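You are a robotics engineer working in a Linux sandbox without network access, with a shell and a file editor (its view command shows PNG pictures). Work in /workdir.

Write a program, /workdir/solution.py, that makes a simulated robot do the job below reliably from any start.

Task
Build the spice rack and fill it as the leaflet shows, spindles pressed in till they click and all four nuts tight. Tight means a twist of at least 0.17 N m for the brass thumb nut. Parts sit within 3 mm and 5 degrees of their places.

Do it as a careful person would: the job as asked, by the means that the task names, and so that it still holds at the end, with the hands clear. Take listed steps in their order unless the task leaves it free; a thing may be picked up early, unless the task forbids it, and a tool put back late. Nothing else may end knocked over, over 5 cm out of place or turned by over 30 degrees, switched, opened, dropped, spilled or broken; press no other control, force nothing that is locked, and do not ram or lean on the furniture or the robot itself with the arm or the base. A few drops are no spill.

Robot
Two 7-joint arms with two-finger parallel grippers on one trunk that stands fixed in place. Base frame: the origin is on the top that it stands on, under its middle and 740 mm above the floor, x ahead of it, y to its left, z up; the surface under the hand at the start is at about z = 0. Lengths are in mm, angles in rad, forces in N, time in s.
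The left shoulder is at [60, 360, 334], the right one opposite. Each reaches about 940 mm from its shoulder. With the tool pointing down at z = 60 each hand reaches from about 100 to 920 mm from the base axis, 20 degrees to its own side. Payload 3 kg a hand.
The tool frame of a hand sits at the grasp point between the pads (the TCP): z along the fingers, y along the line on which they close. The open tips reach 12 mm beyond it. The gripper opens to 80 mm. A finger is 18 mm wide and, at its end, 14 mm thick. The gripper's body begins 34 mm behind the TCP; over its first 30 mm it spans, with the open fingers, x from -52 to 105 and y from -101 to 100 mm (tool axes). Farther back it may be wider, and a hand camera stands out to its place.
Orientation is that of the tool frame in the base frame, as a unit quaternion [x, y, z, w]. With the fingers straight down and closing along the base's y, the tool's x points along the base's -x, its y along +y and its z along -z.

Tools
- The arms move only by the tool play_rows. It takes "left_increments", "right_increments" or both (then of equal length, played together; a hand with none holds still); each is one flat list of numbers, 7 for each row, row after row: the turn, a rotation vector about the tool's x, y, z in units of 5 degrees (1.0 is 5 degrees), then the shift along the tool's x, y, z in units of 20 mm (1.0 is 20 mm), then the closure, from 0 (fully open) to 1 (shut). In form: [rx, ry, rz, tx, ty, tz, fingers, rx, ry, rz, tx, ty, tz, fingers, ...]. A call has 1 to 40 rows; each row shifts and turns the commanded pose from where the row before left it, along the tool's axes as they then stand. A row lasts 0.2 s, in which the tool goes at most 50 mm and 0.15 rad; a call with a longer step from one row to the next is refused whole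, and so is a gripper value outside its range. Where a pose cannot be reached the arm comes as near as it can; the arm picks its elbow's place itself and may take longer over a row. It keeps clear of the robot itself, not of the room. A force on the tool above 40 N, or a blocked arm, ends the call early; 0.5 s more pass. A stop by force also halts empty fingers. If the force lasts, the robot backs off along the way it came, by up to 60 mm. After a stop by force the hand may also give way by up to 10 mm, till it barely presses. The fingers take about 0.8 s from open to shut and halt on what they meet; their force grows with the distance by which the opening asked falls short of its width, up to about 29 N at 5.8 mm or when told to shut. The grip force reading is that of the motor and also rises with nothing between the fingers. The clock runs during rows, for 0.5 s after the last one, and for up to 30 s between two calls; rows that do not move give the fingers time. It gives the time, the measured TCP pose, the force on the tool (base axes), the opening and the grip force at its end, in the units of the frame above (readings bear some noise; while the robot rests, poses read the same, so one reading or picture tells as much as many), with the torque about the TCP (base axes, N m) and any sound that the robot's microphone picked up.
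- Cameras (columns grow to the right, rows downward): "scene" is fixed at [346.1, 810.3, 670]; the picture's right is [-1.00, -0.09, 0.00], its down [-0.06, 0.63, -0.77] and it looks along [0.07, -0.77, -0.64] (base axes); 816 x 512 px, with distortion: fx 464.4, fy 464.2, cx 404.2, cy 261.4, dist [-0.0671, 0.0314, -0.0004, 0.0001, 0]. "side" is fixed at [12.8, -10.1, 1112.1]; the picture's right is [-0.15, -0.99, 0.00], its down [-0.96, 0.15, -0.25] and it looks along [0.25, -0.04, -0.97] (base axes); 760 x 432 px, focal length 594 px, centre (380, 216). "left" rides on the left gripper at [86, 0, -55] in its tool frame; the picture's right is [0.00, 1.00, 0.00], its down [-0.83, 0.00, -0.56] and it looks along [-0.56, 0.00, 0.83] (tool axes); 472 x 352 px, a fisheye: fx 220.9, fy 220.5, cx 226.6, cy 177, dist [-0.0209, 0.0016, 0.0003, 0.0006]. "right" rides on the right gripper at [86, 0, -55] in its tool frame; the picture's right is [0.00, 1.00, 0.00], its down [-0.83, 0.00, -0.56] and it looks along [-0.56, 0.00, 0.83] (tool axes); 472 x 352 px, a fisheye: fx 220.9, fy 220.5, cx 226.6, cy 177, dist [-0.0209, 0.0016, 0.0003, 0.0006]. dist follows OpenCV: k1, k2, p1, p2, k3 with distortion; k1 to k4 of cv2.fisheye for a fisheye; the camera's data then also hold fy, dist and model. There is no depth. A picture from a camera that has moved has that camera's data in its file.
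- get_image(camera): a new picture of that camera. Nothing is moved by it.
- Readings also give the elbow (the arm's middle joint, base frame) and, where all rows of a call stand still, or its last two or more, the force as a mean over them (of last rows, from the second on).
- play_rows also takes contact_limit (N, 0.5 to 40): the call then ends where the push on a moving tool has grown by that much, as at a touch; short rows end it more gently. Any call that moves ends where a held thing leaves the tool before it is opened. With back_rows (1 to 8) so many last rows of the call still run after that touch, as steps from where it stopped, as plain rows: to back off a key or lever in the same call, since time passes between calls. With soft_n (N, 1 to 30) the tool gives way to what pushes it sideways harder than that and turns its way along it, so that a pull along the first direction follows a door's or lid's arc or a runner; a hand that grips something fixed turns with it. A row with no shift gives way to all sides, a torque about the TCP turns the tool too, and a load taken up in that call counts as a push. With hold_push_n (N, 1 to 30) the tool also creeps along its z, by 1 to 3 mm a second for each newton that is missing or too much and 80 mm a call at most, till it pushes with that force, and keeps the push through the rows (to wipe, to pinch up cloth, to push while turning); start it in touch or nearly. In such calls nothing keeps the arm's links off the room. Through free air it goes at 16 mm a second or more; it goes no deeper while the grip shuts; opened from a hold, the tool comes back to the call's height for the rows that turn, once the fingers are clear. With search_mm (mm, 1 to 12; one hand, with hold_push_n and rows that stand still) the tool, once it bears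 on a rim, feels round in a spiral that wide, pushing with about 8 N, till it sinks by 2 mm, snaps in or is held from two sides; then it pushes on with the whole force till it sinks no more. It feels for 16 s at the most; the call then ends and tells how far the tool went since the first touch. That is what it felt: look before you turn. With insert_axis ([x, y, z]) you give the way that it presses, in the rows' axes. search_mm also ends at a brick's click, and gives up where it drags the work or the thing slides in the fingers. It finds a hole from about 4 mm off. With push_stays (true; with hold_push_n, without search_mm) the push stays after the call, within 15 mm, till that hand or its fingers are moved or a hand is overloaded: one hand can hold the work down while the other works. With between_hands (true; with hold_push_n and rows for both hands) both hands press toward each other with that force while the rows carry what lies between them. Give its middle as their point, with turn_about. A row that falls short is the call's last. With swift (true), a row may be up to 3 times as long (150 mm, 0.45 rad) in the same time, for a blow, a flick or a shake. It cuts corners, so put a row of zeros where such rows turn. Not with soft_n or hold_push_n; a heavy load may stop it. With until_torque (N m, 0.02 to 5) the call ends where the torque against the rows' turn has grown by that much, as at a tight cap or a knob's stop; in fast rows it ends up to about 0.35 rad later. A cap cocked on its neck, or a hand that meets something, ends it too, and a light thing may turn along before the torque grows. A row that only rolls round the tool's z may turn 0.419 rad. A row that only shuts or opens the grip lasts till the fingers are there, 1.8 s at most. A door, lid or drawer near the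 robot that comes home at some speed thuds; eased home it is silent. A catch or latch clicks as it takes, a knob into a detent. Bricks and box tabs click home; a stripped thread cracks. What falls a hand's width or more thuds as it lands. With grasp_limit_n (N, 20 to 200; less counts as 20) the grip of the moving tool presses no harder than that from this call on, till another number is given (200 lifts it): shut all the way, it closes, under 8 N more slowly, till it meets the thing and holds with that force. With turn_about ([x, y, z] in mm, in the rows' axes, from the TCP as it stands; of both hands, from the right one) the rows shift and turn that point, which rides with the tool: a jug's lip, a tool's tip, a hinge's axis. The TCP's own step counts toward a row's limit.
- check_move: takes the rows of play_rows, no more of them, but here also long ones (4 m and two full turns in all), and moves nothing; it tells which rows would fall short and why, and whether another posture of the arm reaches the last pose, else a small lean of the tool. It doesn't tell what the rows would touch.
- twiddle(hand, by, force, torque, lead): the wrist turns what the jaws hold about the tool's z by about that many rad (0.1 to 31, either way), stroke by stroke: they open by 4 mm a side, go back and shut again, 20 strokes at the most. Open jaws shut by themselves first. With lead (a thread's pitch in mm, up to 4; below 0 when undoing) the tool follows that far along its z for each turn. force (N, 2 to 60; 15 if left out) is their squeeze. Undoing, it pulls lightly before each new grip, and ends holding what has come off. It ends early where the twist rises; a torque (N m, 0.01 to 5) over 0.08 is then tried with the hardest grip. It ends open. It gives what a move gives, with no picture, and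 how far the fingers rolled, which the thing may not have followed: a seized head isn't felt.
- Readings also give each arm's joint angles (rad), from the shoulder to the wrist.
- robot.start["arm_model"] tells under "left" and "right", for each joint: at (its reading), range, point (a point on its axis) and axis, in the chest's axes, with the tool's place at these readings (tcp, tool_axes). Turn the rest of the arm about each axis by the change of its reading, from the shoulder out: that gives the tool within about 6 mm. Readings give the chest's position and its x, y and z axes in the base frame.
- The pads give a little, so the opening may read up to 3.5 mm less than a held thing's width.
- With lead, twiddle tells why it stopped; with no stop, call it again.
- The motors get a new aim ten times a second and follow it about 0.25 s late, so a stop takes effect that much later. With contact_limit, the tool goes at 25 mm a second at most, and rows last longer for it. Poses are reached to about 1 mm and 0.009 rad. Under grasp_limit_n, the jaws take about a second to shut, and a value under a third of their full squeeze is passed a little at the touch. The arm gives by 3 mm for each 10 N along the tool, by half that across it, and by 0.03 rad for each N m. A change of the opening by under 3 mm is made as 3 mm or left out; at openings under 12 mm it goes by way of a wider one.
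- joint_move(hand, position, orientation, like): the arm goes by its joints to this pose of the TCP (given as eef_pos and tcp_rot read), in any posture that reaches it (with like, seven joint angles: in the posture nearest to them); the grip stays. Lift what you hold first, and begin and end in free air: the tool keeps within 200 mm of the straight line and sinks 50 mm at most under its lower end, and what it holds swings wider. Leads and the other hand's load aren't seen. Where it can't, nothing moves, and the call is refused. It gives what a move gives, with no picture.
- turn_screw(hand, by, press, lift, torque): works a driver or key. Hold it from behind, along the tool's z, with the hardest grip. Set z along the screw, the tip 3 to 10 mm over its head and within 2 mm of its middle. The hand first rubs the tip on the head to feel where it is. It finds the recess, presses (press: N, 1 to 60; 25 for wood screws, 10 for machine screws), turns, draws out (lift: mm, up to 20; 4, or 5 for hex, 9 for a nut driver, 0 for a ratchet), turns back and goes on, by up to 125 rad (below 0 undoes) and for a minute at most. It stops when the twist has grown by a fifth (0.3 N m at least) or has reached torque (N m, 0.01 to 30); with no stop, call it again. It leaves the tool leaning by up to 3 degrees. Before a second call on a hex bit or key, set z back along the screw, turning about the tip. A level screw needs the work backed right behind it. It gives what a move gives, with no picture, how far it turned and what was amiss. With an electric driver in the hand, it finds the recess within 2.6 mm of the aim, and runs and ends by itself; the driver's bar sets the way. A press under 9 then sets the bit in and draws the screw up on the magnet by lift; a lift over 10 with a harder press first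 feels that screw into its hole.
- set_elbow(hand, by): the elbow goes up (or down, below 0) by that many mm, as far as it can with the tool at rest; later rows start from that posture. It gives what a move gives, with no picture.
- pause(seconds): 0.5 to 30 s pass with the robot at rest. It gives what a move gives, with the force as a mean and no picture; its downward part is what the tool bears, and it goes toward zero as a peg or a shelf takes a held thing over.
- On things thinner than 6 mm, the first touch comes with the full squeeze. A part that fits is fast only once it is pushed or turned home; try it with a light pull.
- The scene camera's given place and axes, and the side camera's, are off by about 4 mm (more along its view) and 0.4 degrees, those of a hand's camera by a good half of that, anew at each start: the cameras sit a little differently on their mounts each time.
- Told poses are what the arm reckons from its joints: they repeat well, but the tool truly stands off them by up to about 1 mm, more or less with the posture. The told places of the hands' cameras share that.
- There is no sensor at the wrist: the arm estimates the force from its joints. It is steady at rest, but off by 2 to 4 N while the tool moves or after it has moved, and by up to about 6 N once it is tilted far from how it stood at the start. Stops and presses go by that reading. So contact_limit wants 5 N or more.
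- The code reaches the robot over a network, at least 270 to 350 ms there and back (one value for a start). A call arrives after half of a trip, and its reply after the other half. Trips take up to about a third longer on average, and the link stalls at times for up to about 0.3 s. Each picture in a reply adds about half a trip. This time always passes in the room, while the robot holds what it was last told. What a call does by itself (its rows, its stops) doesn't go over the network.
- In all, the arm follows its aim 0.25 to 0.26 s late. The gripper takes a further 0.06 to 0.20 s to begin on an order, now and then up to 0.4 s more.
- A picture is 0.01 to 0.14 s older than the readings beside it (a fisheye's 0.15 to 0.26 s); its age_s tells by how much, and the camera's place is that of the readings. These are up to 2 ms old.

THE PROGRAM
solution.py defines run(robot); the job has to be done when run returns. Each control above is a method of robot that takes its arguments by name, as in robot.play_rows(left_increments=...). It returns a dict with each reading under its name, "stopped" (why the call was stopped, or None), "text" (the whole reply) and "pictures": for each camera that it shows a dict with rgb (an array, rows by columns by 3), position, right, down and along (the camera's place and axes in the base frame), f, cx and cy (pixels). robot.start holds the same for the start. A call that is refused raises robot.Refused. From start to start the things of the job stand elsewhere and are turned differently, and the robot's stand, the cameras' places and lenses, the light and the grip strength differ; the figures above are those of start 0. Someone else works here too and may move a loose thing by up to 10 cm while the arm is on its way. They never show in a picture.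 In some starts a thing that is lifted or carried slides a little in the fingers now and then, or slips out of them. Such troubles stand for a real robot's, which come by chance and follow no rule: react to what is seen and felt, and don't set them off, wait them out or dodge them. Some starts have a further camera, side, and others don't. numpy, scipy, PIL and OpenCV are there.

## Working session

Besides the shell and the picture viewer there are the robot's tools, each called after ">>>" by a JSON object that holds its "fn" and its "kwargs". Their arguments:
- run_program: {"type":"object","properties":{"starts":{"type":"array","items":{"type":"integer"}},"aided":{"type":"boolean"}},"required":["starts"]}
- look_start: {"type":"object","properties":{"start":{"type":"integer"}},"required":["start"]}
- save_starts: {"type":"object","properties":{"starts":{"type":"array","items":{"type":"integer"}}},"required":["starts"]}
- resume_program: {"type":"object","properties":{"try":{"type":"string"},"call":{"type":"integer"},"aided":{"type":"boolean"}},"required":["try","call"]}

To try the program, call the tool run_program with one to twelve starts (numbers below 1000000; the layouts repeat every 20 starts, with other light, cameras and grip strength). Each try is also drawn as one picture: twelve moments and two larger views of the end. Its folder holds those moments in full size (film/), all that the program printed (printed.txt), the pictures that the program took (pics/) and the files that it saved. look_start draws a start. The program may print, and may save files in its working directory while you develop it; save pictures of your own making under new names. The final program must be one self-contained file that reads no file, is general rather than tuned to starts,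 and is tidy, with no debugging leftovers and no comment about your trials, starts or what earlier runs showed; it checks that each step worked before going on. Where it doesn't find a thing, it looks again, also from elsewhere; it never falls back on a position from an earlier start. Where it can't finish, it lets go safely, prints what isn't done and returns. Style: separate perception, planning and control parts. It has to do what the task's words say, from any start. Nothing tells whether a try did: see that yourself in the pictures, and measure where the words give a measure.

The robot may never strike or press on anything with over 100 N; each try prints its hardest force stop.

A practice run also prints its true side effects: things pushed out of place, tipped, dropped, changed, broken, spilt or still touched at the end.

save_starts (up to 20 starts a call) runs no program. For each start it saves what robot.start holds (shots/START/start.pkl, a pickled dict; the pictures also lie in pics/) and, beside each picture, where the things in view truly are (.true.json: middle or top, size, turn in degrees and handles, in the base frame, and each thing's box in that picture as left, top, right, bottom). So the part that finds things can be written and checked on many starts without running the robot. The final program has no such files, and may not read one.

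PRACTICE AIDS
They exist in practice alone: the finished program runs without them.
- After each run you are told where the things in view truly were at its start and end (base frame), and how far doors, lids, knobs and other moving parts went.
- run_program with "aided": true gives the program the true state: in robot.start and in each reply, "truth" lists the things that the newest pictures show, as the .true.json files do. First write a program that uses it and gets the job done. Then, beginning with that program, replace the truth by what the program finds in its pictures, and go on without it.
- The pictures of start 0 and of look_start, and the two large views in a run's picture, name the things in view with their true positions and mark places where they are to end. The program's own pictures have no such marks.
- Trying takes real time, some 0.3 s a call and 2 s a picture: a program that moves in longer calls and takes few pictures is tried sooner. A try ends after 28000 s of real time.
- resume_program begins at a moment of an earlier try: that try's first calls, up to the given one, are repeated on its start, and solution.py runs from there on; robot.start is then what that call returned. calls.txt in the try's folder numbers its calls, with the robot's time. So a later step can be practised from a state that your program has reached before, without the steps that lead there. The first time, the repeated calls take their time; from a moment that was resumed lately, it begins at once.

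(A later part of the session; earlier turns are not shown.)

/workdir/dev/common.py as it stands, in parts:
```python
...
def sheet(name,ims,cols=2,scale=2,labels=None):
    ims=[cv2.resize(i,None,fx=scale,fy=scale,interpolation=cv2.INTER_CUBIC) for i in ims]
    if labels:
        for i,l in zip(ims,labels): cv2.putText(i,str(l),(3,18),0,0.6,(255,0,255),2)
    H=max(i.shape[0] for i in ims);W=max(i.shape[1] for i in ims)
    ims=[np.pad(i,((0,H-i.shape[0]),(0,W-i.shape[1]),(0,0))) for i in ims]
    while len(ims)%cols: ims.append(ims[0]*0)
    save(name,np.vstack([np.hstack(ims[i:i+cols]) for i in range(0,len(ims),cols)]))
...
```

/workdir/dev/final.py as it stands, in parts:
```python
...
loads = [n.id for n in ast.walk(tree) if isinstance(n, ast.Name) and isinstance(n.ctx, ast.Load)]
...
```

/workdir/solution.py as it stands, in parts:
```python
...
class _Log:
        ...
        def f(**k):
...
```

```bash
cd /workdir
cp -r src bak/src_052; cat dev/final.py; python3 dev/final.py; wc solution.py; sed -n 1,200p solution.py
```

```text
import glob, re, ast, builtins
text = ''.join(open(f).read() for f in sorted(glob.glob('/workdir/src/*.py')))
head = '''
LEVEL = 0


def note(text, level=1):
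    if level <= LEVEL:
        print(text)
'''
assert head in text
text = text.replace(head, '')
text = ''.join(l for l in text.splitlines(True) if not re.match(r'\s*note\(', l))
assert 'note' not in text and 'LEVEL' not in text
tree = ast.parse(text)
open('/workdir/solution.py', 'w').write(text)
loads = [n.id for n in ast.walk(tree) if isinstance(n, ast.Name) and isinstance(n.ctx, ast.Load)]
attrs = [n.attr for n in ast.walk(tree) if isinstance(n, ast.Attribute) and isinstance(n.ctx, ast.Load)]
for n in ast.walk(tree):
    if isinstance(n, (ast.FunctionDef, ast.ClassDef)) and n.name not in loads + attrs and not n.name.startswith('__'): print('unused def', n.name)
    if isinstance(n, ast.Attribute) and isinstance(n.ctx, ast.Store) and n.attr not in attrs: print('unused attr', n.attr, n.lineno)
    if isinstance(n, ast.FunctionDef):
        L = {m.id for m in ast.walk(n) if isinstance(m, ast.Name) and isinstance(m.ctx, ast.Load)}
        for m in ast.walk(n):
            if isinstance(m, ast.Name) and isinstance(m.ctx, ast.Store) and m.id not in L and m.id != '_': print('unused local', n.name, m.id)
            if isinstance(m, ast.arg) and m.arg not in L and m.arg != 'self': print('unused arg', n.name, m.arg)
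            if isinstance(m, ast.ExceptHandler) and m.name and m.name not in L: print('unused exc', n.name, m.name)
for n in tree.body:
    if isinstance(n, ast.Assign):
        for m in ast.walk(n):
            if isinstance(m, ast.Name) and isinstance(m.ctx, ast.Store) and m.id not in loads: print('unused global', m.id)
stores = {n.id for n in ast.walk(tree) if isinstance(n, ast.Name) and isinstance(n.ctx, ast.Store)} | {n.arg for n in ast.walk(tree) if isinstance(n, ast.arg)} | {n.name for n in ast.walk(tree) if isinstance(n, (ast.FunctionDef, ast.ClassDef, ast.ExceptHandler))} | {(a.asname or a.name) for n in ast.walk(tree) if isinstance(n, (ast.Import, ast.ImportFrom)) for a in n.names}
print('undefined', set(loads) - stores - set(dir(builtins)))
lines = text.splitlines()
print(len(lines), 'lines; over 130:', [(i + 1, len(l)) for i, l in enumerate(lines) if len(l) > 130], '; over 120:', sum(len(l) > 120 for l in lines))
unused def run
undefined set()
2739 lines; over 130: [] ; over 120: 0
  2739  16191 140168 solution.py
"""Builds the spice rack of the leaflet and fills it.

The file has five parts: geometry and the shapes of the parts, perception, planning, control, and the
job itself. Lengths are in mm, angles in rad, poses are 4 x 4 matrices in the robot's base frame.
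"""
import itertools
from contextlib import contextmanager, suppress

import cv2
import numpy as np
from scipy.sparse.csgraph import dijkstra
from scipy.spatial.transform import Rotation


# ======================================================================================================
# Geometry
# ======================================================================================================

def pose(position=(0, 0, 0), rotation=None):
    result = np.eye(4)
    result[:3, 3] = position
    if rotation is not None:
        result[:3, :3] = rotation
    return result


def shift(x=0.0, y=0.0, z=0.0):
    return pose((x, y, z))


def turn(x=0.0, y=0.0, z=0.0):
    return pose(rotation=Rotation.from_rotvec((x, y, z)).as_matrix())


def on_table(x, y, yaw=0.0, z=0.0):
    return shift(x, y, z) @ turn(z=yaw)


def spins(count):
    return [turn(z=2 * np.pi * i / count) for i in range(count)]


def inverse(frame):
    return pose(-frame[:3, :3].T @ frame[:3, 3], frame[:3, :3].T)


def carry(frame, points):
    """Points of a frame, given in its parent frame."""
    return np.asarray(points, float) @ frame[:3, :3].T + frame[:3, 3]


def carry_each(frames, points):
    """The same points of each of many frames, given in their parent frame."""
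    return points @ frames[:, :3, :3].transpose(0, 2, 1) + frames[:, None, :3, 3]


def yaw_of(frame):
    return np.arctan2(frame[1, 0], frame[0, 0])


def tilt_of(frame):
    return np.arccos(np.clip(frame[2, 2], -1, 1))


def rotation_vector(matrix):
    return Rotation.from_matrix(matrix).as_rotvec()


def apart(first, second):
    """Distance and angle between two poses."""
    step = inverse(first) @ second
    return np.linalg.norm(step[:3, 3]), np.linalg.norm(rotation_vector(step[:3, :3]))


def unit(vectors):
    return vectors / (np.linalg.norm(vectors, axis=-1, keepdims=True) + 1e-12)


class Solid:
    """A box, or a cylinder about its z, with the pose of its middle and its half sizes."""

    def __init__(self, frame, half, is_round=False, colour=None):
        self.frame, self.half, self.is_round, self.colour = frame, np.asarray(half, float), is_round, colour

    def moved(self, frame):
        return Solid(frame @ self.frame, self.half, self.is_round, self.colour)

    def grown(self, margin):
        return Solid(self.frame, self.half + margin, self.is_round, self.colour)

    @property
    def extent(self):
        """Half sizes along the axes of the parent frame."""
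        return np.abs(self.frame[:3, :3]) @ self.half

    def local(self, points):
        return (points - self.frame[:3, 3]) @ self.frame[:3, :3]

    def distance(self, points):
        """Signed distance of points from the surface."""
        p = np.abs(self.local(points))
        if self.is_round:
            a, b = np.hypot(p[..., 0], p[..., 1]) - self.half[0], p[..., 2] - self.half[2]
            return np.hypot(np.maximum(a, 0), np.maximum(b, 0)) + np.minimum(np.maximum(a, b), 0)
        p -= self.half
        deepest = np.maximum(np.maximum(p[..., 0], p[..., 1]), p[..., 2])
        np.maximum(p, 0, out=p)
        return np.sqrt(np.einsum('...i,...i', p, p)) + np.minimum(deepest, 0)

    def hit(self, eye, rays):
        """How far each ray from the eye goes till it meets the solid; infinite if it misses."""
        o, d = self.local(eye), rays @ self.frame[:3, :3]
        d = np.where(np.abs(d) < 1e-9, 1e-9, d)
        low, high = (-self.half - o) / d, (self.half - o) / d
        enter, leave = np.minimum(low, high).max(-1), np.maximum(low, high).min(-1)
        if self.is_round:
            a, b = (d[..., :2] ** 2).sum(-1), d[..., :2] @ o[:2]
            square = b * b - a * (o[:2] @ o[:2] - self.half[0] ** 2)
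            root = np.sqrt(np.maximum(square, 0))
            enter = np.where(square > 0, np.maximum(enter, (-b - root) / a), np.inf)
            leave = np.minimum(leave, (-b + root) / a)
        return np.where((enter < leave) & (enter > 0), enter, np.inf)

    def spheres(self, largest=12.0):
        """Spheres (x, y, z, radius) that fill the solid."""
        radius = self.half[0] if self.is_round else min(self.half.min(), largest)
        reach = np.maximum(self.half - radius, 0)
        grid = [np.linspace(-r, r, int(np.ceil(r / max(radius, 7.0) * 1.2)) + 1) for r in reach]
        centres = carry(self.frame, np.stack(np.meshgrid(*grid), -1).reshape(-1, 3))
        return np.column_stack([centres, np.full(len(centres), radius + 1.5)])


def box(x, y, z, colour=None):
    """A box from three ranges; a single number stands for a size about zero."""
    spans = np.array([(-s / 2, s / 2) if np.isscalar(s) else s for s in (x, y, z)], float)
    return Solid(pose(spans.mean(1)), (spans[:, 1] - spans[:, 0]) / 2, False, colour)


def cylinder(radius, z, colour=None, x=0.0, y=0.0):
    return Solid(shift(x, y, (z[0] + z[1]) / 2), (radius, radius, (z[1] - z[0]) / 2), True, colour)


# ======================================================================================================
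# The parts: each frame has its origin under the part's middle, x along the part and z up
# ======================================================================================================

COLOURS = ('red', 'yellow', 'green', 'black')
SHELF_TOP = 18.0
STUD_X, STUD_Y, STUD_TOP = 127.0, 38.0, 89.0
SPINDLE_X = (-56.0, 0.0, 56.0)
POCKET_X = (-84.0, -28.0, 28.0, 84.0)
SHEET = shift(z=6) @ turn(x=np.radians(60))
DIAGRAM_DISCS = carry(SHEET, [(u, 44, 0) for u in (44.6, 81.8, 119.0, 156.2)])


def jar_shape(colour):
    return [cylinder(22, (76, 92), colour), cylinder(22, (0, 76))]


SHAPES = {
    'shelf': [box(276, 96, (0, SHELF_TOP), 'warm')]
    + [cylinder(2.6, (SHELF_TOP, STUD_TOP), None, x, y) for x in (-STUD_X, STUD_X) for y in (-STUD_Y, STUD_Y)],
    'holder': [box(150, (-21, 69), (0, 16), 'warm'), box(120, 27, (16, 38))],
    'leaflet': [box((9, 193), (12, 77), (0, 0.2), 'warm').moved(SHEET)],
    'back board': [box(226, 9, (0, 60), 'warm')],
    'spindle': [cylinder(6.5, (10, 60), 'warm'), cylinder(3.4, (0, 10), 'warm'), cylinder(2.6, (60, 68), 'warm')],
    'end board': [box(96, 22, (0, 50), 'warm')],
    'grooved rail': [box(276, 20, (0, 10), 'warm')],
    'bored rail': [box(276, 20, (0, 10), 'warm')],
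    'nut': [cylinder(10.5, (0, 12), 'warm'), cylinder(8.3, (12, 14.5), 'warm'), cylinder(5.2, (14.5, 16.5), 'warm')],
    **{f'{colour} jar': jar_shape(colour) for colour in COLOURS},
}
EASEL = [box(424, (-3, 299), (-30, 1)).moved(SHEET), box(424, (60, 215), (0, 100))]
JARS, BOARDS = [f'{colour} jar' for colour in COLOURS], ['back board', 'end board']
STRIPES = {jar: [cylinder(22.2, (z, z + 4), colour) for z in (23.5, 51.5)] for jar, colour in zip(JARS, COLOURS)}


def toppled(kind, **angles):
    """The pose of a part that is turned over, with its middle above the origin and its lowest point at z = 0."""
    solids = [solid.moved(turn(**angles)) for solid in SHAPES[kind]]
    corners = np.array([solid.frame[:3, 3] + side * solid.extent for solid in solids for side in (1, -1)])
    low, high = corners.min(0), corners.max(0)
    return shift(*-(low + high)[:2] / 2, -low[2]) @ turn(**angles)


UPRIGHT, ON_END, FLAT, UPSIDE_DOWN = range(4)
STANCES = {kind: [np.eye(4)] for kind in SHAPES}
for jar in JARS:
    STANCES[jar].append(toppled(jar, y=np.pi / 2))
for lying in ('spindle', 'nut'):
    STANCES[lying] += [toppled(lying, y=np.pi / 2), toppled(lying, y=-np.pi / 2)]
STANCES['nut'].append(toppled('nut', x=np.pi))
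NUT_RESTS = [np.eye(4), STANCES['nut'][UPSIDE_DOWN]]
NUT_RESTS += [spin @ shift(z=10.5) @ turn(y=tilt) @ shift(z=-8) for spin in spins(12) for tilt in (np.pi / 2, 2.1)]
NUT_ON_ITS_RIM, RAIL_ON_ITS_EDGE = toppled('nut', y=np.pi / 2 + 0.35), toppled('grooved rail', x=np.pi / 2)
for board in BOARDS:
    STANCES[board] += [toppled(board, y=np.pi / 2), toppled(board, x=np.pi / 2)]


def is_upright(frame):
```

>>> {"fn": "run_program", "kwargs": {"starts": [217,218,219,220,221,222,223,224,225,226,227,228]}}

```text
start 217: the program ran to its end; ended at 1730 s after 539 calls; force stops 0; side effects: none; picture: runs/052_start217/film.png
truly, at the start (base frame, mm): rack shelf board middle [364.0, -205.0, 45.0], turned 19.0 degrees; end board middle [190.0, 137.0, 25.0], turned 162.0 degrees; end board middle [344.0, -344.0, 25.0], turned -79.0 degrees; bored rail middle [421.0, 97.0, 5.0], turned -176.0 degrees; grooved rail middle [415.0, 237.0, 5.0], turned -3.0 degrees; back board middle [354.0, -504.0, 46.0], turned 5.0 degrees; paprika jar middle [99.0, -182.0, 46.0], turned 18.0 degrees; turmeric jar middle [282.0, -37.0, 46.0], turned 14.0 degrees; oregano jar middle [352.0, -619.0, 46.0], turned 164.0 degrees; pepper jar middle [448.0, -374.0, 46.0], turned 28.0 degrees; gallery spindle middle [300.0, -460.0, 40.0], turned -85.0 degrees; gallery spindle middle [350.0, -456.0, 40.0], turned -85.0 degrees; gallery spindle middle [400.0, -452.0, 40.0], turned -85.0 degrees; brass thumb nut middle [157.0, -13.0, 9.0], turned 47.0 degrees; brass thumb nut middle [395.0, 331.0, 9.0], turned 135.0 degrees; brass thumb nut middle [449.0, -3.0, 9.0], turned -101.0 degrees
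truly, at the end (base frame, mm): rack shelf board middle [303.0, -91.0, 45.0], turned 88.0 degrees; end board middle [300.0, -218.0, 43.0], turned 89.0 degrees; end board middle [306.0, 35.0, 43.0], turned -91.0 degrees; bored rail middle [341.0, -93.0, 73.0], turned 89.0 degrees; grooved rail middle [265.0, -91.0, 73.0], turned -92.0 degrees; back board middle [265.0, -91.0, 42.0], turned 89.0 degrees; paprika jar middle [300.0, -176.0, 56.0], turned -29.0 degrees; turmeric jar middle [302.0, -120.0, 56.0], turned -18.0 degrees; oregano jar middle [304.0, -64.0, 56.0], turned -93.0 degrees; pepper jar middle [305.0, -7.0, 56.0], turned 117.0 degrees; gallery spindle middle [343.0, -37.0, 42.0], turned 104.0 degrees; gallery spindle middle [341.0, -93.0, 42.0], turned 0.0 degrees; gallery spindle middle [339.0, -148.0, 42.0], turned -62.0 degrees; brass thumb nut middle [345.0, 34.0, 86.0], turned 149.0 degrees; brass thumb nut middle [269.0, 37.0, 86.0], turned -25.0 degrees; brass thumb nut middle [262.0, -217.0, 86.0], turned 125.0 degrees
The rack is built and filled.

start 218: the program ran to its end; ended at 1787 s after 576 calls; force stops 0; side effects: none; picture: runs/052_start218/film.png
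truly, at the start (base frame, mm): rack shelf board middle [243.0, 167.0, 45.0], turned 93.0 degrees; end board middle [353.0, 388.0, 25.0], turned 142.0 degrees; end board middle [122.0, -214.0, 25.0], turned -71.0 degrees; bored rail middle [229.0, 563.0, 5.0], turned -3.0 degrees; grooved rail middle [367.0, 494.0, 5.0], turned 0.0 degrees; back board middle [297.0, -168.0, 46.0], turned -37.0 degrees; paprika jar middle [248.0, -309.0, 46.0], turned -113.0 degrees; turmeric jar middle [359.0, 240.0, 46.0], turned 12.0 degrees; oregano jar middle [349.0, 2.0, 46.0], turned 106.0 degrees; pepper jar middle [81.0, -89.0, 46.0], turned 65.0 degrees; gallery spindle middle [286.0, -100.0, 40.0], turned -127.0 degrees; gallery spindle middle [326.0, -130.0, 40.0], turned -127.0 degrees; gallery spindle middle [366.0, -160.0, 40.0], turned -127.0 degrees; brass thumb nut middle [232.0, 629.0, 9.0], turned 95.0 degrees; brass thumb nut middle [106.0, 81.0, 9.0], turned 142.0 degrees; brass thumb nut middle [352.0, 83.0, 9.0], turned -83.0 degrees
truly, at the end (base frame, mm): rack shelf board middle [457.0, -339.0, 45.0], turned 165.0 degrees; end board middle [335.0, -306.0, 43.0], turned 165.0 degrees; end board middle [579.0, -373.0, 43.0], turned -15.0 degrees; bored rail middle [467.0, -303.0, 73.0], turned 165.0 degrees; grooved rail middle [447.0, -376.0, 73.0], turned 165.0 degrees; back board middle [447.0, -376.0, 42.0], turned 165.0 degrees; paprika jar middle [538.0, -362.0, 56.0], turned -53.0 degrees; turmeric jar middle [483.0, -347.0, 56.0], turned -34.0 degrees; oregano jar middle [430.0, -332.0, 56.0], turned 120.0 degrees; pepper jar middle [375.0, -318.0, 56.0], turned -116.0 degrees; gallery spindle middle [413.0, -288.0, 42.0], turned -121.0 degrees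; gallery spindle middle [467.0, -303.0, 42.0], turned -121.0 degrees; gallery spindle middle [521.0, -318.0, 42.0], turned 165.0 degrees; brass thumb nut middle [345.0, -269.0, 86.0], turned -28.0 degrees; brass thumb nut middle [324.0, -342.0, 86.0], turned 156.0 degrees; brass thumb nut middle [569.0, -410.0, 86.0], turned -172.0 degrees
The rack is built and filled.

start 219: the program ran to its end; ended at 1762 s after 544 calls; force stops 1, the hardest at 40 N; side effects: none; picture: runs/052_start219/film.png
truly, at the start (base frame, mm): rack shelf board middle [324.0, 129.0, 45.0], turned -88.0 degrees; end board middle [211.0, 104.0, 25.0], turned 172.0 degrees; end board middle [466.0, 70.0, 25.0], turned 122.0 degrees; bored rail middle [367.0, 443.0, 5.0], turned -173.0 degrees; grooved rail middle [383.0, 625.0, 5.0], turned 178.0 degrees; back board middle [387.0, -190.0, 46.0], turned 0.0 degrees; paprika jar middle [191.0, -145.0, 46.0], turned -81.0 degrees; turmeric jar middle [463.0, 264.0, 46.0], turned -116.0 degrees; oregano jar middle [226.0, -280.0, 46.0], turned 126.0 degrees; pepper jar middle [505.0, -10.0, 46.0], turned -66.0 degrees; gallery spindle middle [337.0, -143.0, 40.0], turned -90.0 degrees; gallery spindle middle [387.0, -142.0, 40.0], turned -90.0 degrees; gallery spindle middle [437.0, -142.0, 40.0], turned -90.0 degrees; brass thumb nut middle [341.0, 518.0, 9.0], turned -64.0 degrees; brass thumb nut middle [143.0, 431.0, 9.0], turned 129.0 degrees; brass thumb nut middle [406.0, 328.0, 9.0], turned 113.0 degrees
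truly, at the end (base frame, mm): rack shelf board middle [328.0, 136.0, 45.0], turned -91.0 degrees; end board middle [325.0, 10.0, 43.0], turned 89.0 degrees; end board middle [332.0, 264.0, 43.0], turned -91.0 degrees; bored rail middle [290.0, 138.0, 73.0], turned 89.0 degrees; grooved rail middle [366.0, 135.0, 73.0], turned 89.0 degrees; back board middle [366.0, 135.0, 42.0], turned -91.0 degrees; paprika jar middle [330.0, 220.0, 56.0], turned -22.0 degrees; turmeric jar middle [329.0, 165.0, 56.0], turned -117.0 degrees; oregano jar middle [328.0, 108.0, 56.0], turned -101.0 degrees; pepper jar middle [327.0, 52.0, 56.0], turned -37.0 degrees; gallery spindle middle [289.0, 81.0, 42.0], turned -92.0 degrees; gallery spindle middle [290.0, 137.0, 42.0], turned -5.0 degrees; gallery spindle middle [292.0, 193.0, 42.0], turned -64.0 degrees; brass thumb nut middle [370.0, 262.0, 86.0], turned -112.0 degrees; brass thumb nut middle [363.0, 9.0, 86.0], turned -73.0 degrees; brass thumb nut middle [294.0, 264.0, 86.0], turned 97.0 degrees
The rack is built and filled.

start 220: the program ran to its end; ended at 1799 s after 557 calls; force stops 0; side effects: none; picture: runs/052_start220/film.png
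truly, at the start (base frame, mm): rack shelf board middle [252.0, -32.0, 45.0], turned -9.0 degrees; end board middle [244.0, 220.0, 25.0], turned 98.0 degrees; end board middle [356.0, -181.0, 25.0], turned -16.0 degrees; bored rail middle [462.0, 412.0, 5.0], turned -168.0 degrees; grooved rail middle [365.0, 300.0, 5.0], turned 14.0 degrees; back board middle [288.0, -383.0, 46.0], turned 14.0 degrees; paprika jar middle [472.0, -438.0, 46.0], turned -28.0 degrees; turmeric jar middle [189.0, 154.0, 46.0], turned 121.0 degrees; oregano jar middle [385.0, -507.0, 46.0], turned 46.0 degrees; pepper jar middle [412.0, -283.0, 46.0], turned -167.0 degrees; gallery spindle middle [228.0, -348.0, 40.0], turned -76.0 degrees; gallery spindle middle [277.0, -336.0, 40.0], turned -76.0 degrees; gallery spindle middle [326.0, -325.0, 40.0], turned -76.0 degrees; brass thumb nut middle [365.0, 78.0, 9.0], turned 70.0 degrees; brass thumb nut middle [433.0, 57.0, 9.0], turned -80.0 degrees; brass thumb nut middle [195.0, 93.0, 9.0], turned 92.0 degrees
truly, at the end (base frame, mm): rack shelf board middle [281.0, -51.0, 45.0], turned -112.0 degrees; end board middle [329.0, 67.0, 43.0], turned 68.0 degrees; end board middle [233.0, -169.0, 43.0], turned -112.0 degrees; bored rail middle [246.0, -36.0, 73.0], turned 68.0 degrees; grooved rail middle [316.0, -65.0, 73.0], turned -112.0 degrees; back board middle [316.0, -65.0, 42.0], turned 68.0 degrees; paprika jar middle [313.0, 28.0, 56.0], turned 39.0 degrees; turmeric jar middle [291.0, -25.0, 56.0], turned 114.0 degrees; oregano jar middle [271.0, -77.0, 56.0], turned 129.0 degrees; pepper jar middle [249.0, -128.0, 56.0], turned 111.0 degrees; gallery spindle middle [225.0, -88.0, 42.0], turned 173.0 degrees; gallery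 spindle middle [246.0, -36.0, 42.0], turned -127.0 degrees; gallery spindle middle [267.0, 16.0, 42.0], turned -67.0 degrees; brass thumb nut middle [268.0, -183.0, 86.0], turned 92.0 degrees; brass thumb nut middle [198.0, -154.0, 86.0], turned 134.0 degrees; brass thumb nut middle [364.0, 53.0, 86.0], turned 166.0 degrees
The rack is built and filled.

start 221: the program ran to its end; ended at 2616 s after 893 calls; force stops 0; side effects: none; picture: runs/052_start221/film.png
truly, at the start (base frame, mm): rack shelf board middle [236.0, -206.0, 45.0], turned -90.0 degrees; end board middle [97.0, -175.0, 25.0], turned -1.0 degrees; end board middle [365.0, -592.0, 25.0], turned -43.0 degrees; bored rail middle [179.0, 85.0, 5.0], turned 11.0 degrees; grooved rail middle [294.0, 257.0, 5.0], turned -17.0 degrees; back board middle [257.0, -465.0, 46.0], turned 18.0 degrees; paprika jar middle [257.0, -568.0, 46.0], turned 47.0 degrees; turmeric jar middle [336.0, -113.0, 46.0], turned -57.0 degrees; oregano jar middle [-21.0, -488.0, 46.0], turned -52.0 degrees; pepper jar middle [352.0, -251.0, 46.0], turned -14.0 degrees; gallery spindle middle [194.0, -436.0, 40.0], turned -72.0 degrees; gallery spindle middle [242.0, -420.0, 40.0], turned -72.0 degrees; gallery spindle middle [289.0, -404.0, 40.0], turned -72.0 degrees; brass thumb nut middle [135.0, -96.0, 9.0], turned -52.0 degrees; brass thumb nut middle [345.0, -48.0, 9.0], turned 26.0 degrees; brass thumb nut middle [134.0, -48.0, 9.0], turned -106.0 degrees
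truly, at the end (base frame, mm): rack shelf board middle [463.0, 302.0, 45.0], turned -19.0 degrees; end board middle [584.0, 261.0, 43.0], turned 161.0 degrees; end board middle [343.0, 343.0, 43.0], turned 161.0 degrees; bored rail middle [451.0, 266.0, 73.0], turned -19.0 degrees; grooved rail middle [475.0, 338.0, 73.0], turned -19.0 degrees; back board middle [475.0, 338.0, 42.0], turned 161.0 degrees; paprika jar middle [384.0, 329.0, 56.0], turned -17.0 degrees; turmeric jar middle [437.0, 311.0, 56.0], turned -76.0 degrees; oregano jar middle [490.0, 293.0, 56.0], turned -22.0 degrees; pepper jar middle [543.0, 275.0, 56.0], turned 16.0 degrees; gallery spindle middle [504.0, 248.0, 42.0], turned -113.0 degrees; gallery spindle middle [451.0, 266.0, 42.0], turned -122.0 degrees; gallery spindle middle [398.0, 284.0, 42.0], turned 161.0 degrees; brass thumb nut middle [596.0, 297.0, 86.0], turned 6.0 degrees; brass thumb nut middle [571.0, 225.0, 86.0], turned 110.0 degrees; brass thumb nut middle [331.0, 307.0, 86.0], turned -95.0 degrees
The rack is built and filled.

start 222: the program ran to its end; ended at 2202 s after 687 calls; force stops 0; side effects: none; picture: runs/052_start222/film.png
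truly, at the start (base frame, mm): rack shelf board middle [186.0, 98.0, 45.0], turned -180.0 degrees; end board middle [214.0, -2.0, 25.0], turned 59.0 degrees; end board middle [173.0, -273.0, 25.0], turned 63.0 degrees; bored rail middle [409.0, 372.0, 5.0], turned 5.0 degrees; grooved rail middle [262.0, 425.0, 5.0], turned -2.0 degrees; back board middle [434.0, -198.0, 46.0], turned -3.0 degrees; paprika jar middle [321.0, -406.0, 46.0], turned 77.0 degrees; turmeric jar middle [409.0, 93.0, 46.0], turned 24.0 degrees; oregano jar middle [104.0, -123.0, 46.0], turned -143.0 degrees; pepper jar middle [379.0, -11.0, 46.0], turned 8.0 degrees; gallery spindle middle [386.0, -148.0, 40.0], turned -93.0 degrees; gallery spindle middle [436.0, -150.0, 40.0], turned -93.0 degrees; gallery spindle middle [486.0, -153.0, 40.0], turned -93.0 degrees; brass thumb nut middle [193.0, 365.0, 9.0], turned 172.0 degrees; brass thumb nut middle [347.0, 492.0, 9.0], turned 9.0 degrees; brass thumb nut middle [386.0, 315.0, 9.0], turned -89.0 degrees
truly, at the end (base frame, mm): rack shelf board middle [323.0, 170.0, 45.0], turned -154.0 degrees; end board middle [209.0, 115.0, 43.0], turned 26.0 degrees; end board middle [438.0, 225.0, 43.0], turned -154.0 degrees; bored rail middle [307.0, 204.0, 73.0], turned -154.0 degrees; grooved rail middle [340.0, 136.0, 73.0], turned 26.0 degrees; back board middle [340.0, 136.0, 42.0], turned -154.0 degrees; paprika jar middle [400.0, 206.0, 56.0], turned -77.0 degrees; turmeric jar middle [349.0, 182.0, 56.0], turned -10.0 degrees; oregano jar middle [298.0, 157.0, 56.0], turned -101.0 degrees; pepper jar middle [248.0, 133.0, 56.0], turned 49.0 degrees; gallery spindle middle [257.0, 180.0, 42.0], turned -66.0 degrees; gallery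 spindle middle [357.0, 229.0, 42.0], turned -64.0 degrees; gallery spindle middle [307.0, 204.0, 42.0], turned -64.0 degrees; brass thumb nut middle [454.0, 191.0, 86.0], turned -118.0 degrees; brass thumb nut middle [421.0, 259.0, 86.0], turned -82.0 degrees; brass thumb nut middle [226.0, 80.0, 86.0], turned 123.0 degrees
The rack is built and filled.

start 223: the program ran to its end; ended at 1798 s after 523 calls; force stops 0; side effects: none; picture: runs/052_start223/film.png
truly, at the start (base frame, mm): rack shelf board middle [365.0, -299.0, 45.0], turned 172.0 degrees; end board middle [428.0, -149.0, 25.0], turned 153.0 degrees; end board middle [216.0, -172.0, 25.0], turned 70.0 degrees; bored rail middle [282.0, 204.0, 5.0], turned 1.0 degrees; grooved rail middle [335.0, 351.0, 5.0], turned 36.0 degrees; back board middle [257.0, -522.0, 46.0], turned -12.0 degrees; paprika jar middle [234.0, -676.0, 46.0], turned -51.0 degrees; turmeric jar middle [415.0, 47.0, 46.0], turned -130.0 degrees; oregano jar middle [511.0, -554.0, 46.0], turned 21.0 degrees; pepper jar middle [60.0, -222.0, 46.0], turned -139.0 degrees; gallery spindle middle [218.0, -465.0, 40.0], turned -102.0 degrees; gallery spindle middle [267.0, -475.0, 40.0], turned -102.0 degrees; gallery spindle middle [316.0, -485.0, 40.0], turned -102.0 degrees; brass thumb nut middle [445.0, -51.0, 9.0], turned 140.0 degrees; brass thumb nut middle [332.0, -39.0, 9.0], turned 120.0 degrees; brass thumb nut middle [179.0, 35.0, 9.0], turned -169.0 degrees
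truly, at the end (base frame, mm): rack shelf board middle [328.0, 2.0, 45.0], turned 95.0 degrees; end board middle [338.0, -125.0, 43.0], turned -85.0 degrees; end board middle [317.0, 128.0, 43.0], turned 95.0 degrees; bored rail middle [365.0, 5.0, 73.0], turned -85.0 degrees; grooved rail middle [290.0, -1.0, 73.0], turned 95.0 degrees; back board middle [290.0, -2.0, 42.0], turned -85.0 degrees; paprika jar middle [335.0, -82.0, 56.0], turned 13.0 degrees; turmeric jar middle [330.0, -27.0, 56.0], turned -140.0 degrees; oregano jar middle [326.0, 30.0, 56.0], turned 25.0 degrees; pepper jar middle [321.0, 85.0, 56.0], turned -164.0 degrees; gallery spindle middle [361.0, 61.0, 42.0], turned 65.0 degrees; gallery spindle middle [366.0, 5.0, 42.0], turned 81.0 degrees; gallery spindle middle [370.0, -51.0, 42.0], turned -40.0 degrees; brass thumb nut middle [376.0, -122.0, 86.0], turned 73.0 degrees; brass thumb nut middle [301.0, -128.0, 86.0], turned 16.0 degrees; brass thumb nut middle [279.0, 125.0, 86.0], turned -69.0 degrees
The rack is built and filled.

start 224: the program ran to its end; ended at 1715 s after 511 calls; force stops 0; side effects: none; picture: runs/052_start224/film.png
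truly, at the start (base frame, mm): rack shelf board middle [304.0, -96.0, 45.0], turned -97.0 degrees; end board middle [509.0, 218.0, 25.0], turned 92.0 degrees; end board middle [485.0, 57.0, 25.0], turned 1.0 degrees; bored rail middle [385.0, 352.0, 5.0], turned 86.0 degrees; grooved rail middle [190.0, 126.0, 5.0], turned -83.0 degrees; back board middle [338.0, -347.0, 46.0], turned -14.0 degrees; paprika jar middle [404.0, -457.0, 46.0], turned 158.0 degrees; turmeric jar middle [474.0, 335.0, 46.0], turned 47.0 degrees; oregano jar middle [120.0, -505.0, 46.0], turned -172.0 degrees; pepper jar middle [143.0, -231.0, 46.0], turned -143.0 degrees; gallery spindle middle [300.0, -289.0, 40.0], turned -104.0 degrees; gallery spindle middle [349.0, -300.0, 40.0], turned -104.0 degrees; gallery spindle middle [397.0, -312.0, 40.0], turned -104.0 degrees; brass thumb nut middle [435.0, 139.0, 9.0], turned 143.0 degrees; brass thumb nut middle [329.0, 133.0, 9.0], turned 73.0 degrees; brass thumb nut middle [110.0, 164.0, 9.0], turned -152.0 degrees
truly, at the end (base frame, mm): rack shelf board middle [312.0, -96.0, 45.0], turned -101.0 degrees; end board middle [336.0, 28.0, 43.0], turned 79.0 degrees; end board middle [287.0, -221.0, 43.0], turned -101.0 degrees; bored rail middle [275.0, -89.0, 73.0], turned -101.0 degrees; grooved rail middle [349.0, -104.0, 73.0], turned -101.0 degrees; back board middle [349.0, -104.0, 42.0], turned -101.0 degrees; paprika jar middle [328.0, -14.0, 56.0], turned -108.0 degrees; turmeric jar middle [317.0, -68.0, 56.0], turned -10.0 degrees; oregano jar middle [307.0, -124.0, 56.0], turned -168.0 degrees; pepper jar middle [296.0, -179.0, 56.0], turned -123.0 degrees; gallery spindle middle [264.0, -144.0, 42.0], turned -102.0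 degrees; gallery spindle middle [275.0, -89.0, 42.0], turned -131.0 degrees; gallery spindle middle [286.0, -34.0, 42.0], turned -116.0 degrees; brass thumb nut middle [324.0, -228.0, 86.0], turned -137.0 degrees; brass thumb nut middle [374.0, 21.0, 86.0], turned 59.0 degrees; brass thumb nut middle [300.0, 36.0, 86.0], turned -82.0 degrees
The rack is built and filled.

start 225: the program ran to its end; ended at 1927 s after 633 calls; force stops 1, the hardest at 40 N; side effects: none; picture: runs/052_start225/film.png
truly, at the start (base frame, mm): rack shelf board middle [304.0, -175.0, 45.0], turned 91.0 degrees; end board middle [219.0, 65.0, 25.0], turned -4.0 degrees; end board middle [211.0, -658.0, 25.0], turned 65.0 degrees; bored rail middle [169.0, 200.0, 5.0], turned 2.0 degrees; grooved rail middle [463.0, 222.0, 5.0], turned -10.0 degrees; back board middle [365.0, -500.0, 46.0], turned 16.0 degrees; paprika jar middle [435.0, -293.0, 46.0], turned 48.0 degrees; turmeric jar middle [454.0, 82.0, 46.0], turned -27.0 degrees; oregano jar middle [196.0, -395.0, 46.0], turned -108.0 degrees; pepper jar middle [483.0, -92.0, 46.0], turned 116.0 degrees; gallery spindle middle [304.0, -467.0, 40.0], turned -74.0 degrees; gallery spindle middle [352.0, -454.0, 40.0], turned -74.0 degrees; gallery spindle middle [400.0, -440.0, 40.0], turned -74.0 degrees; brass thumb nut middle [326.0, 96.0, 9.0], turned 74.0 degrees; brass thumb nut middle [368.0, 42.0, 9.0], turned 121.0 degrees; brass thumb nut middle [64.0, 112.0, 9.0], turned 78.0 degrees
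truly, at the end (base frame, mm): rack shelf board middle [341.0, -134.0, 45.0], turned 87.0 degrees; end board middle [348.0, -8.0, 43.0], turned -93.0 degrees; end board middle [334.0, -261.0, 43.0], turned 87.0 degrees; bored rail middle [379.0, -136.0, 73.0], turned 87.0 degrees; grooved rail middle [303.0, -132.0, 73.0], turned -93.0 degrees; back board middle [303.0, -132.0, 42.0], turned 87.0 degrees; paprika jar middle [337.0, -218.0, 56.0], turned 90.0 degrees; turmeric jar middle [340.0, -163.0, 56.0], turned -14.0 degrees; oregano jar middle [342.0, -106.0, 56.0], turned 174.0 degrees; pepper jar middle [345.0, -50.0, 56.0], turned -128.0 degrees; gallery spindle middle [382.0, -80.0, 42.0], turned 132.0 degrees; gallery spindle middle [379.0, -136.0, 42.0], turned -46.0 degrees; gallery spindle middle [376.0, -192.0, 42.0], turned -60.0 degrees; brass thumb nut middle [297.0, -259.0, 86.0], turned -71.0 degrees; brass thumb nut middle [373.0, -263.0, 86.0], turned -37.0 degrees; brass thumb nut middle [386.0, -9.0, 86.0], turned -55.0 degrees
The rack is built and filled.

start 226: the program ran to its end; ended at 2117 s after 686 calls; force stops 1, the hardest at 44 N; side effects: none; picture: runs/052_start226/film.png
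truly, at the start (base frame, mm): rack shelf board middle [351.0, 148.0, 45.0], turned 98.0 degrees; end board middle [202.0, 270.0, 25.0], turned 106.0 degrees; end board middle [112.0, 62.0, 25.0], turned -44.0 degrees; bored rail middle [305.0, 568.0, 5.0], turned 4.0 degrees; grooved rail middle [95.0, 490.0, 5.0], turned 178.0 degrees; back board middle [406.0, -135.0, 46.0], turned 22.0 degrees; paprika jar middle [156.0, -236.0, 46.0], turned -146.0 degrees; turmeric jar middle [440.0, 426.0, 46.0], turned 176.0 degrees; oregano jar middle [479.0, -257.0, 46.0], turned -76.0 degrees; pepper jar middle [70.0, -135.0, 46.0], turned -69.0 degrees; gallery spindle middle [342.0, -109.0, 40.0], turned -68.0 degrees; gallery spindle middle [389.0, -91.0, 40.0], turned -68.0 degrees; gallery spindle middle [435.0, -72.0, 40.0], turned -68.0 degrees; brass thumb nut middle [160.0, 416.0, 9.0], turned 154.0 degrees; brass thumb nut middle [136.0, 546.0, 9.0], turned -29.0 degrees; brass thumb nut middle [452.0, 236.0, 9.0], turned -140.0 degrees
truly, at the end (base frame, mm): rack shelf board middle [354.0, 139.0, 45.0], turned 94.0 degrees; end board middle [346.0, 266.0, 43.0], turned 94.0 degrees; end board middle [362.0, 13.0, 43.0], turned -86.0 degrees; bored rail middle [392.0, 142.0, 73.0], turned -86.0 degrees; grooved rail middle [316.0, 137.0, 73.0], turned 94.0 degrees; back board middle [316.0, 137.0, 42.0], turned -86.0 degrees; paprika jar middle [360.0, 56.0, 56.0], turned 128.0 degrees; turmeric jar middle [357.0, 111.0, 56.0], turned 120.0 degrees; oregano jar middle [352.0, 168.0, 56.0], turned 18.0 degrees; pepper jar middle [349.0, 223.0, 56.0], turned 55.0 degrees; gallery spindle middle [389.0, 198.0, 42.0], turned -43.0 degrees; gallery spindle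 middle [392.0, 142.0, 42.0], turned -56.0 degrees; gallery spindle middle [396.0, 86.0, 42.0], turned -54.0 degrees; brass thumb nut middle [384.0, 268.0, 86.0], turned 44.0 degrees; brass thumb nut middle [325.0, 10.0, 86.0], turned 133.0 degrees; brass thumb nut middle [400.0, 15.0, 86.0], turned -155.0 degrees
The rack is built and filled.

start 227: the program ran to its end; ended at 1966 s after 614 calls; force stops 0; side effects: none; picture: runs/052_start227/film.png
truly, at the start (base frame, mm): rack shelf board middle [269.0, 144.0, 45.0], turned -92.0 degrees; end board middle [380.0, 255.0, 25.0], turned -144.0 degrees; end board middle [98.0, 85.0, 25.0], turned -44.0 degrees; bored rail middle [526.0, 432.0, 5.0], turned 16.0 degrees; grooved rail middle [334.0, 575.0, 5.0], turned 170.0 degrees; back board middle [414.0, -118.0, 46.0], turned 30.0 degrees; paprika jar middle [318.0, -274.0, 46.0], turned 84.0 degrees; turmeric jar middle [521.0, 327.0, 46.0], turned 127.0 degrees; oregano jar middle [509.0, -246.0, 46.0], turned 140.0 degrees; pepper jar middle [215.0, -160.0, 46.0], turned 116.0 degrees; gallery spindle middle [347.0, -101.0, 40.0], turned -60.0 degrees; gallery spindle middle [390.0, -76.0, 40.0], turned -60.0 degrees; gallery spindle middle [434.0, -51.0, 40.0], turned -60.0 degrees; brass thumb nut middle [172.0, 240.0, 9.0], turned -52.0 degrees; brass thumb nut middle [321.0, 427.0, 9.0], turned 14.0 degrees; brass thumb nut middle [381.0, 107.0, 9.0], turned 127.0 degrees
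truly, at the end (base frame, mm): rack shelf board middle [278.0, 98.0, 45.0], turned -95.0 degrees; end board middle [289.0, 225.0, 43.0], turned -95.0 degrees; end board middle [267.0, -28.0, 43.0], turned -95.0 degrees; bored rail middle [240.0, 102.0, 73.0], turned -95.0 degrees; grooved rail middle [316.0, 95.0, 73.0], turned 85.0 degrees; back board middle [316.0, 95.0, 42.0], turned 85.0 degrees; paprika jar middle [285.0, 182.0, 56.0], turned -31.0 degrees; turmeric jar middle [280.0, 127.0, 56.0], turned -72.0 degrees; oregano jar middle [275.0, 70.0, 56.0], turned -150.0 degrees; pepper jar middle [271.0, 15.0, 56.0], turned 52.0 degrees; gallery spindle middle [235.0, 45.0, 42.0], turned -140.0 degrees; gallery spindle middle [240.0, 101.0, 42.0], turned -35.0 degrees; gallery spindle middle [245.0, 157.0, 42.0], turned -6.0 degrees; brass thumb nut middle [251.0, 228.0, 86.0], turned -128.0 degrees; brass thumb nut middle [326.0, 221.0, 86.0], turned 162.0 degrees; brass thumb nut middle [305.0, -32.0, 86.0], turned -175.0 degrees
The rack is built and filled.

start 228: the program ran to its end; ended at 1828 s after 545 calls; force stops 0; side effects: none; picture: runs/052_start228/film.png
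truly, at the start (base frame, mm): rack shelf board middle [307.0, -143.0, 45.0], turned -97.0 degrees; end board middle [177.0, -103.0, 25.0], turned 133.0 degrees; end board middle [247.0, -399.0, 25.0], turned 165.0 degrees; bored rail middle [268.0, 168.0, 5.0], turned 2.0 degrees; grooved rail middle [310.0, 317.0, 5.0], turned 172.0 degrees; back board middle [428.0, -478.0, 46.0], turned 12.0 degrees; paprika jar middle [102.0, -617.0, 46.0], turned 56.0 degrees; turmeric jar middle [437.0, -91.0, 46.0], turned 157.0 degrees; oregano jar middle [185.0, -528.0, 46.0], turned 84.0 degrees; pepper jar middle [348.0, -350.0, 46.0], turned 70.0 degrees; gallery spindle middle [369.0, -441.0, 40.0], turned -78.0 degrees; gallery spindle middle [418.0, -431.0, 40.0], turned -78.0 degrees; gallery spindle middle [467.0, -420.0, 40.0], turned -78.0 degrees; brass thumb nut middle [315.0, 58.0, 9.0], turned 28.0 degrees; brass thumb nut middle [359.0, 104.0, 9.0], turned 11.0 degrees; brass thumb nut middle [259.0, 89.0, 9.0], turned 72.0 degrees
truly, at the end (base frame, mm): rack shelf board middle [337.0, -127.0, 45.0], turned -83.0 degrees; end board middle [352.0, -253.0, 43.0], turned 97.0 degrees; end board middle [322.0, -1.0, 43.0], turned 97.0 degrees; bored rail middle [299.0, -131.0, 73.0], turned 97.0 degrees; grooved rail middle [374.0, -123.0, 73.0], turned -83.0 degrees; back board middle [374.0, -122.0, 42.0], turned 97.0 degrees; paprika jar middle [327.0, -44.0, 56.0], turned 168.0 degrees; turmeric jar middle [333.0, -100.0, 56.0], turned 118.0 degrees; oregano jar middle [341.0, -155.0, 56.0], turned 91.0 degrees; pepper jar middle [347.0, -211.0, 56.0], turned 17.0 degrees; gallery spindle middle [306.0, -187.0, 42.0], turned -7.0 degrees; gallery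 spindle middle [299.0, -132.0, 42.0], turned -8.0 degrees; gallery spindle middle [292.0, -76.0, 42.0], turned -6.0 degrees; brass thumb nut middle [390.0, -249.0, 86.0], turned -122.0 degrees; brass thumb nut middle [284.0, -6.0, 86.0], turned 44.0 degrees; brass thumb nut middle [314.0, -258.0, 86.0], turned 79.0 degrees
The rack is built and filled.
```

```bash
cd /workdir; cp solution.py bak/final_052.py; ls runs/052_start219 runs/052_start219/film; ls runs/052_start219/pics | tail -8; ls runs/052_start219/pics | wc -l; grep -n -i -v "s \(play_rows\|joint_move\|get_image\|twiddle\)$" runs/052_start219/calls.txt runs/052_start225/calls.txt runs/052_start226/calls.txt | head -20; python3 -c "
from PIL import Image; import glob
print([ (f[-20:],Image.open(f).size) for f in sorted(glob.glob('runs/052_start219/film/*.png'))][-4:], Image.open('runs/052_start219/film.png').size)"
```

```text
runs/052_start219:
calls.txt
film
film.png
pics
printed.txt
solution.py

runs/052_start219/film:
00_0s.png
01_34s.png
02_89s.png
03_148s.png
04_209s.png
05_331s.png
06_461s.png
07_830s.png
08_992s.png
09_1200s.png
10_1521s.png
11_1762s.png
579_left.json
579_left.png
581_left.json
581_left.png
589_left.json
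589_left.png
592_left.json
592_left.png
186
[('219/film/08_992s.png', (640, 400)), ('19/film/09_1200s.png', (640, 400)), ('19/film/10_1521s.png', (640, 400)), ('19/film/11_1762s.png', (640, 400))] (1280, 1000)
```

```bash
cd /workdir/dev; cat > ends.py <<'E'
from common import *
import sys,re
ims=[];lab=[]
for d in sorted(glob.glob(f'/workdir/runs/{sys.argv[1]}_start*')):
    f=sorted(glob.glob(d+'/pics/*.png'),key=lambda f:int(os.path.basename(f).split('_')[0]))[-2]
    ims.append(np.array(Image.open(f).convert('RGB'))); lab.append(d[-3:])
sheet('o.png',ims,4,1,lab)
E
python3 ends.py 052
```

```text
(no output)
```

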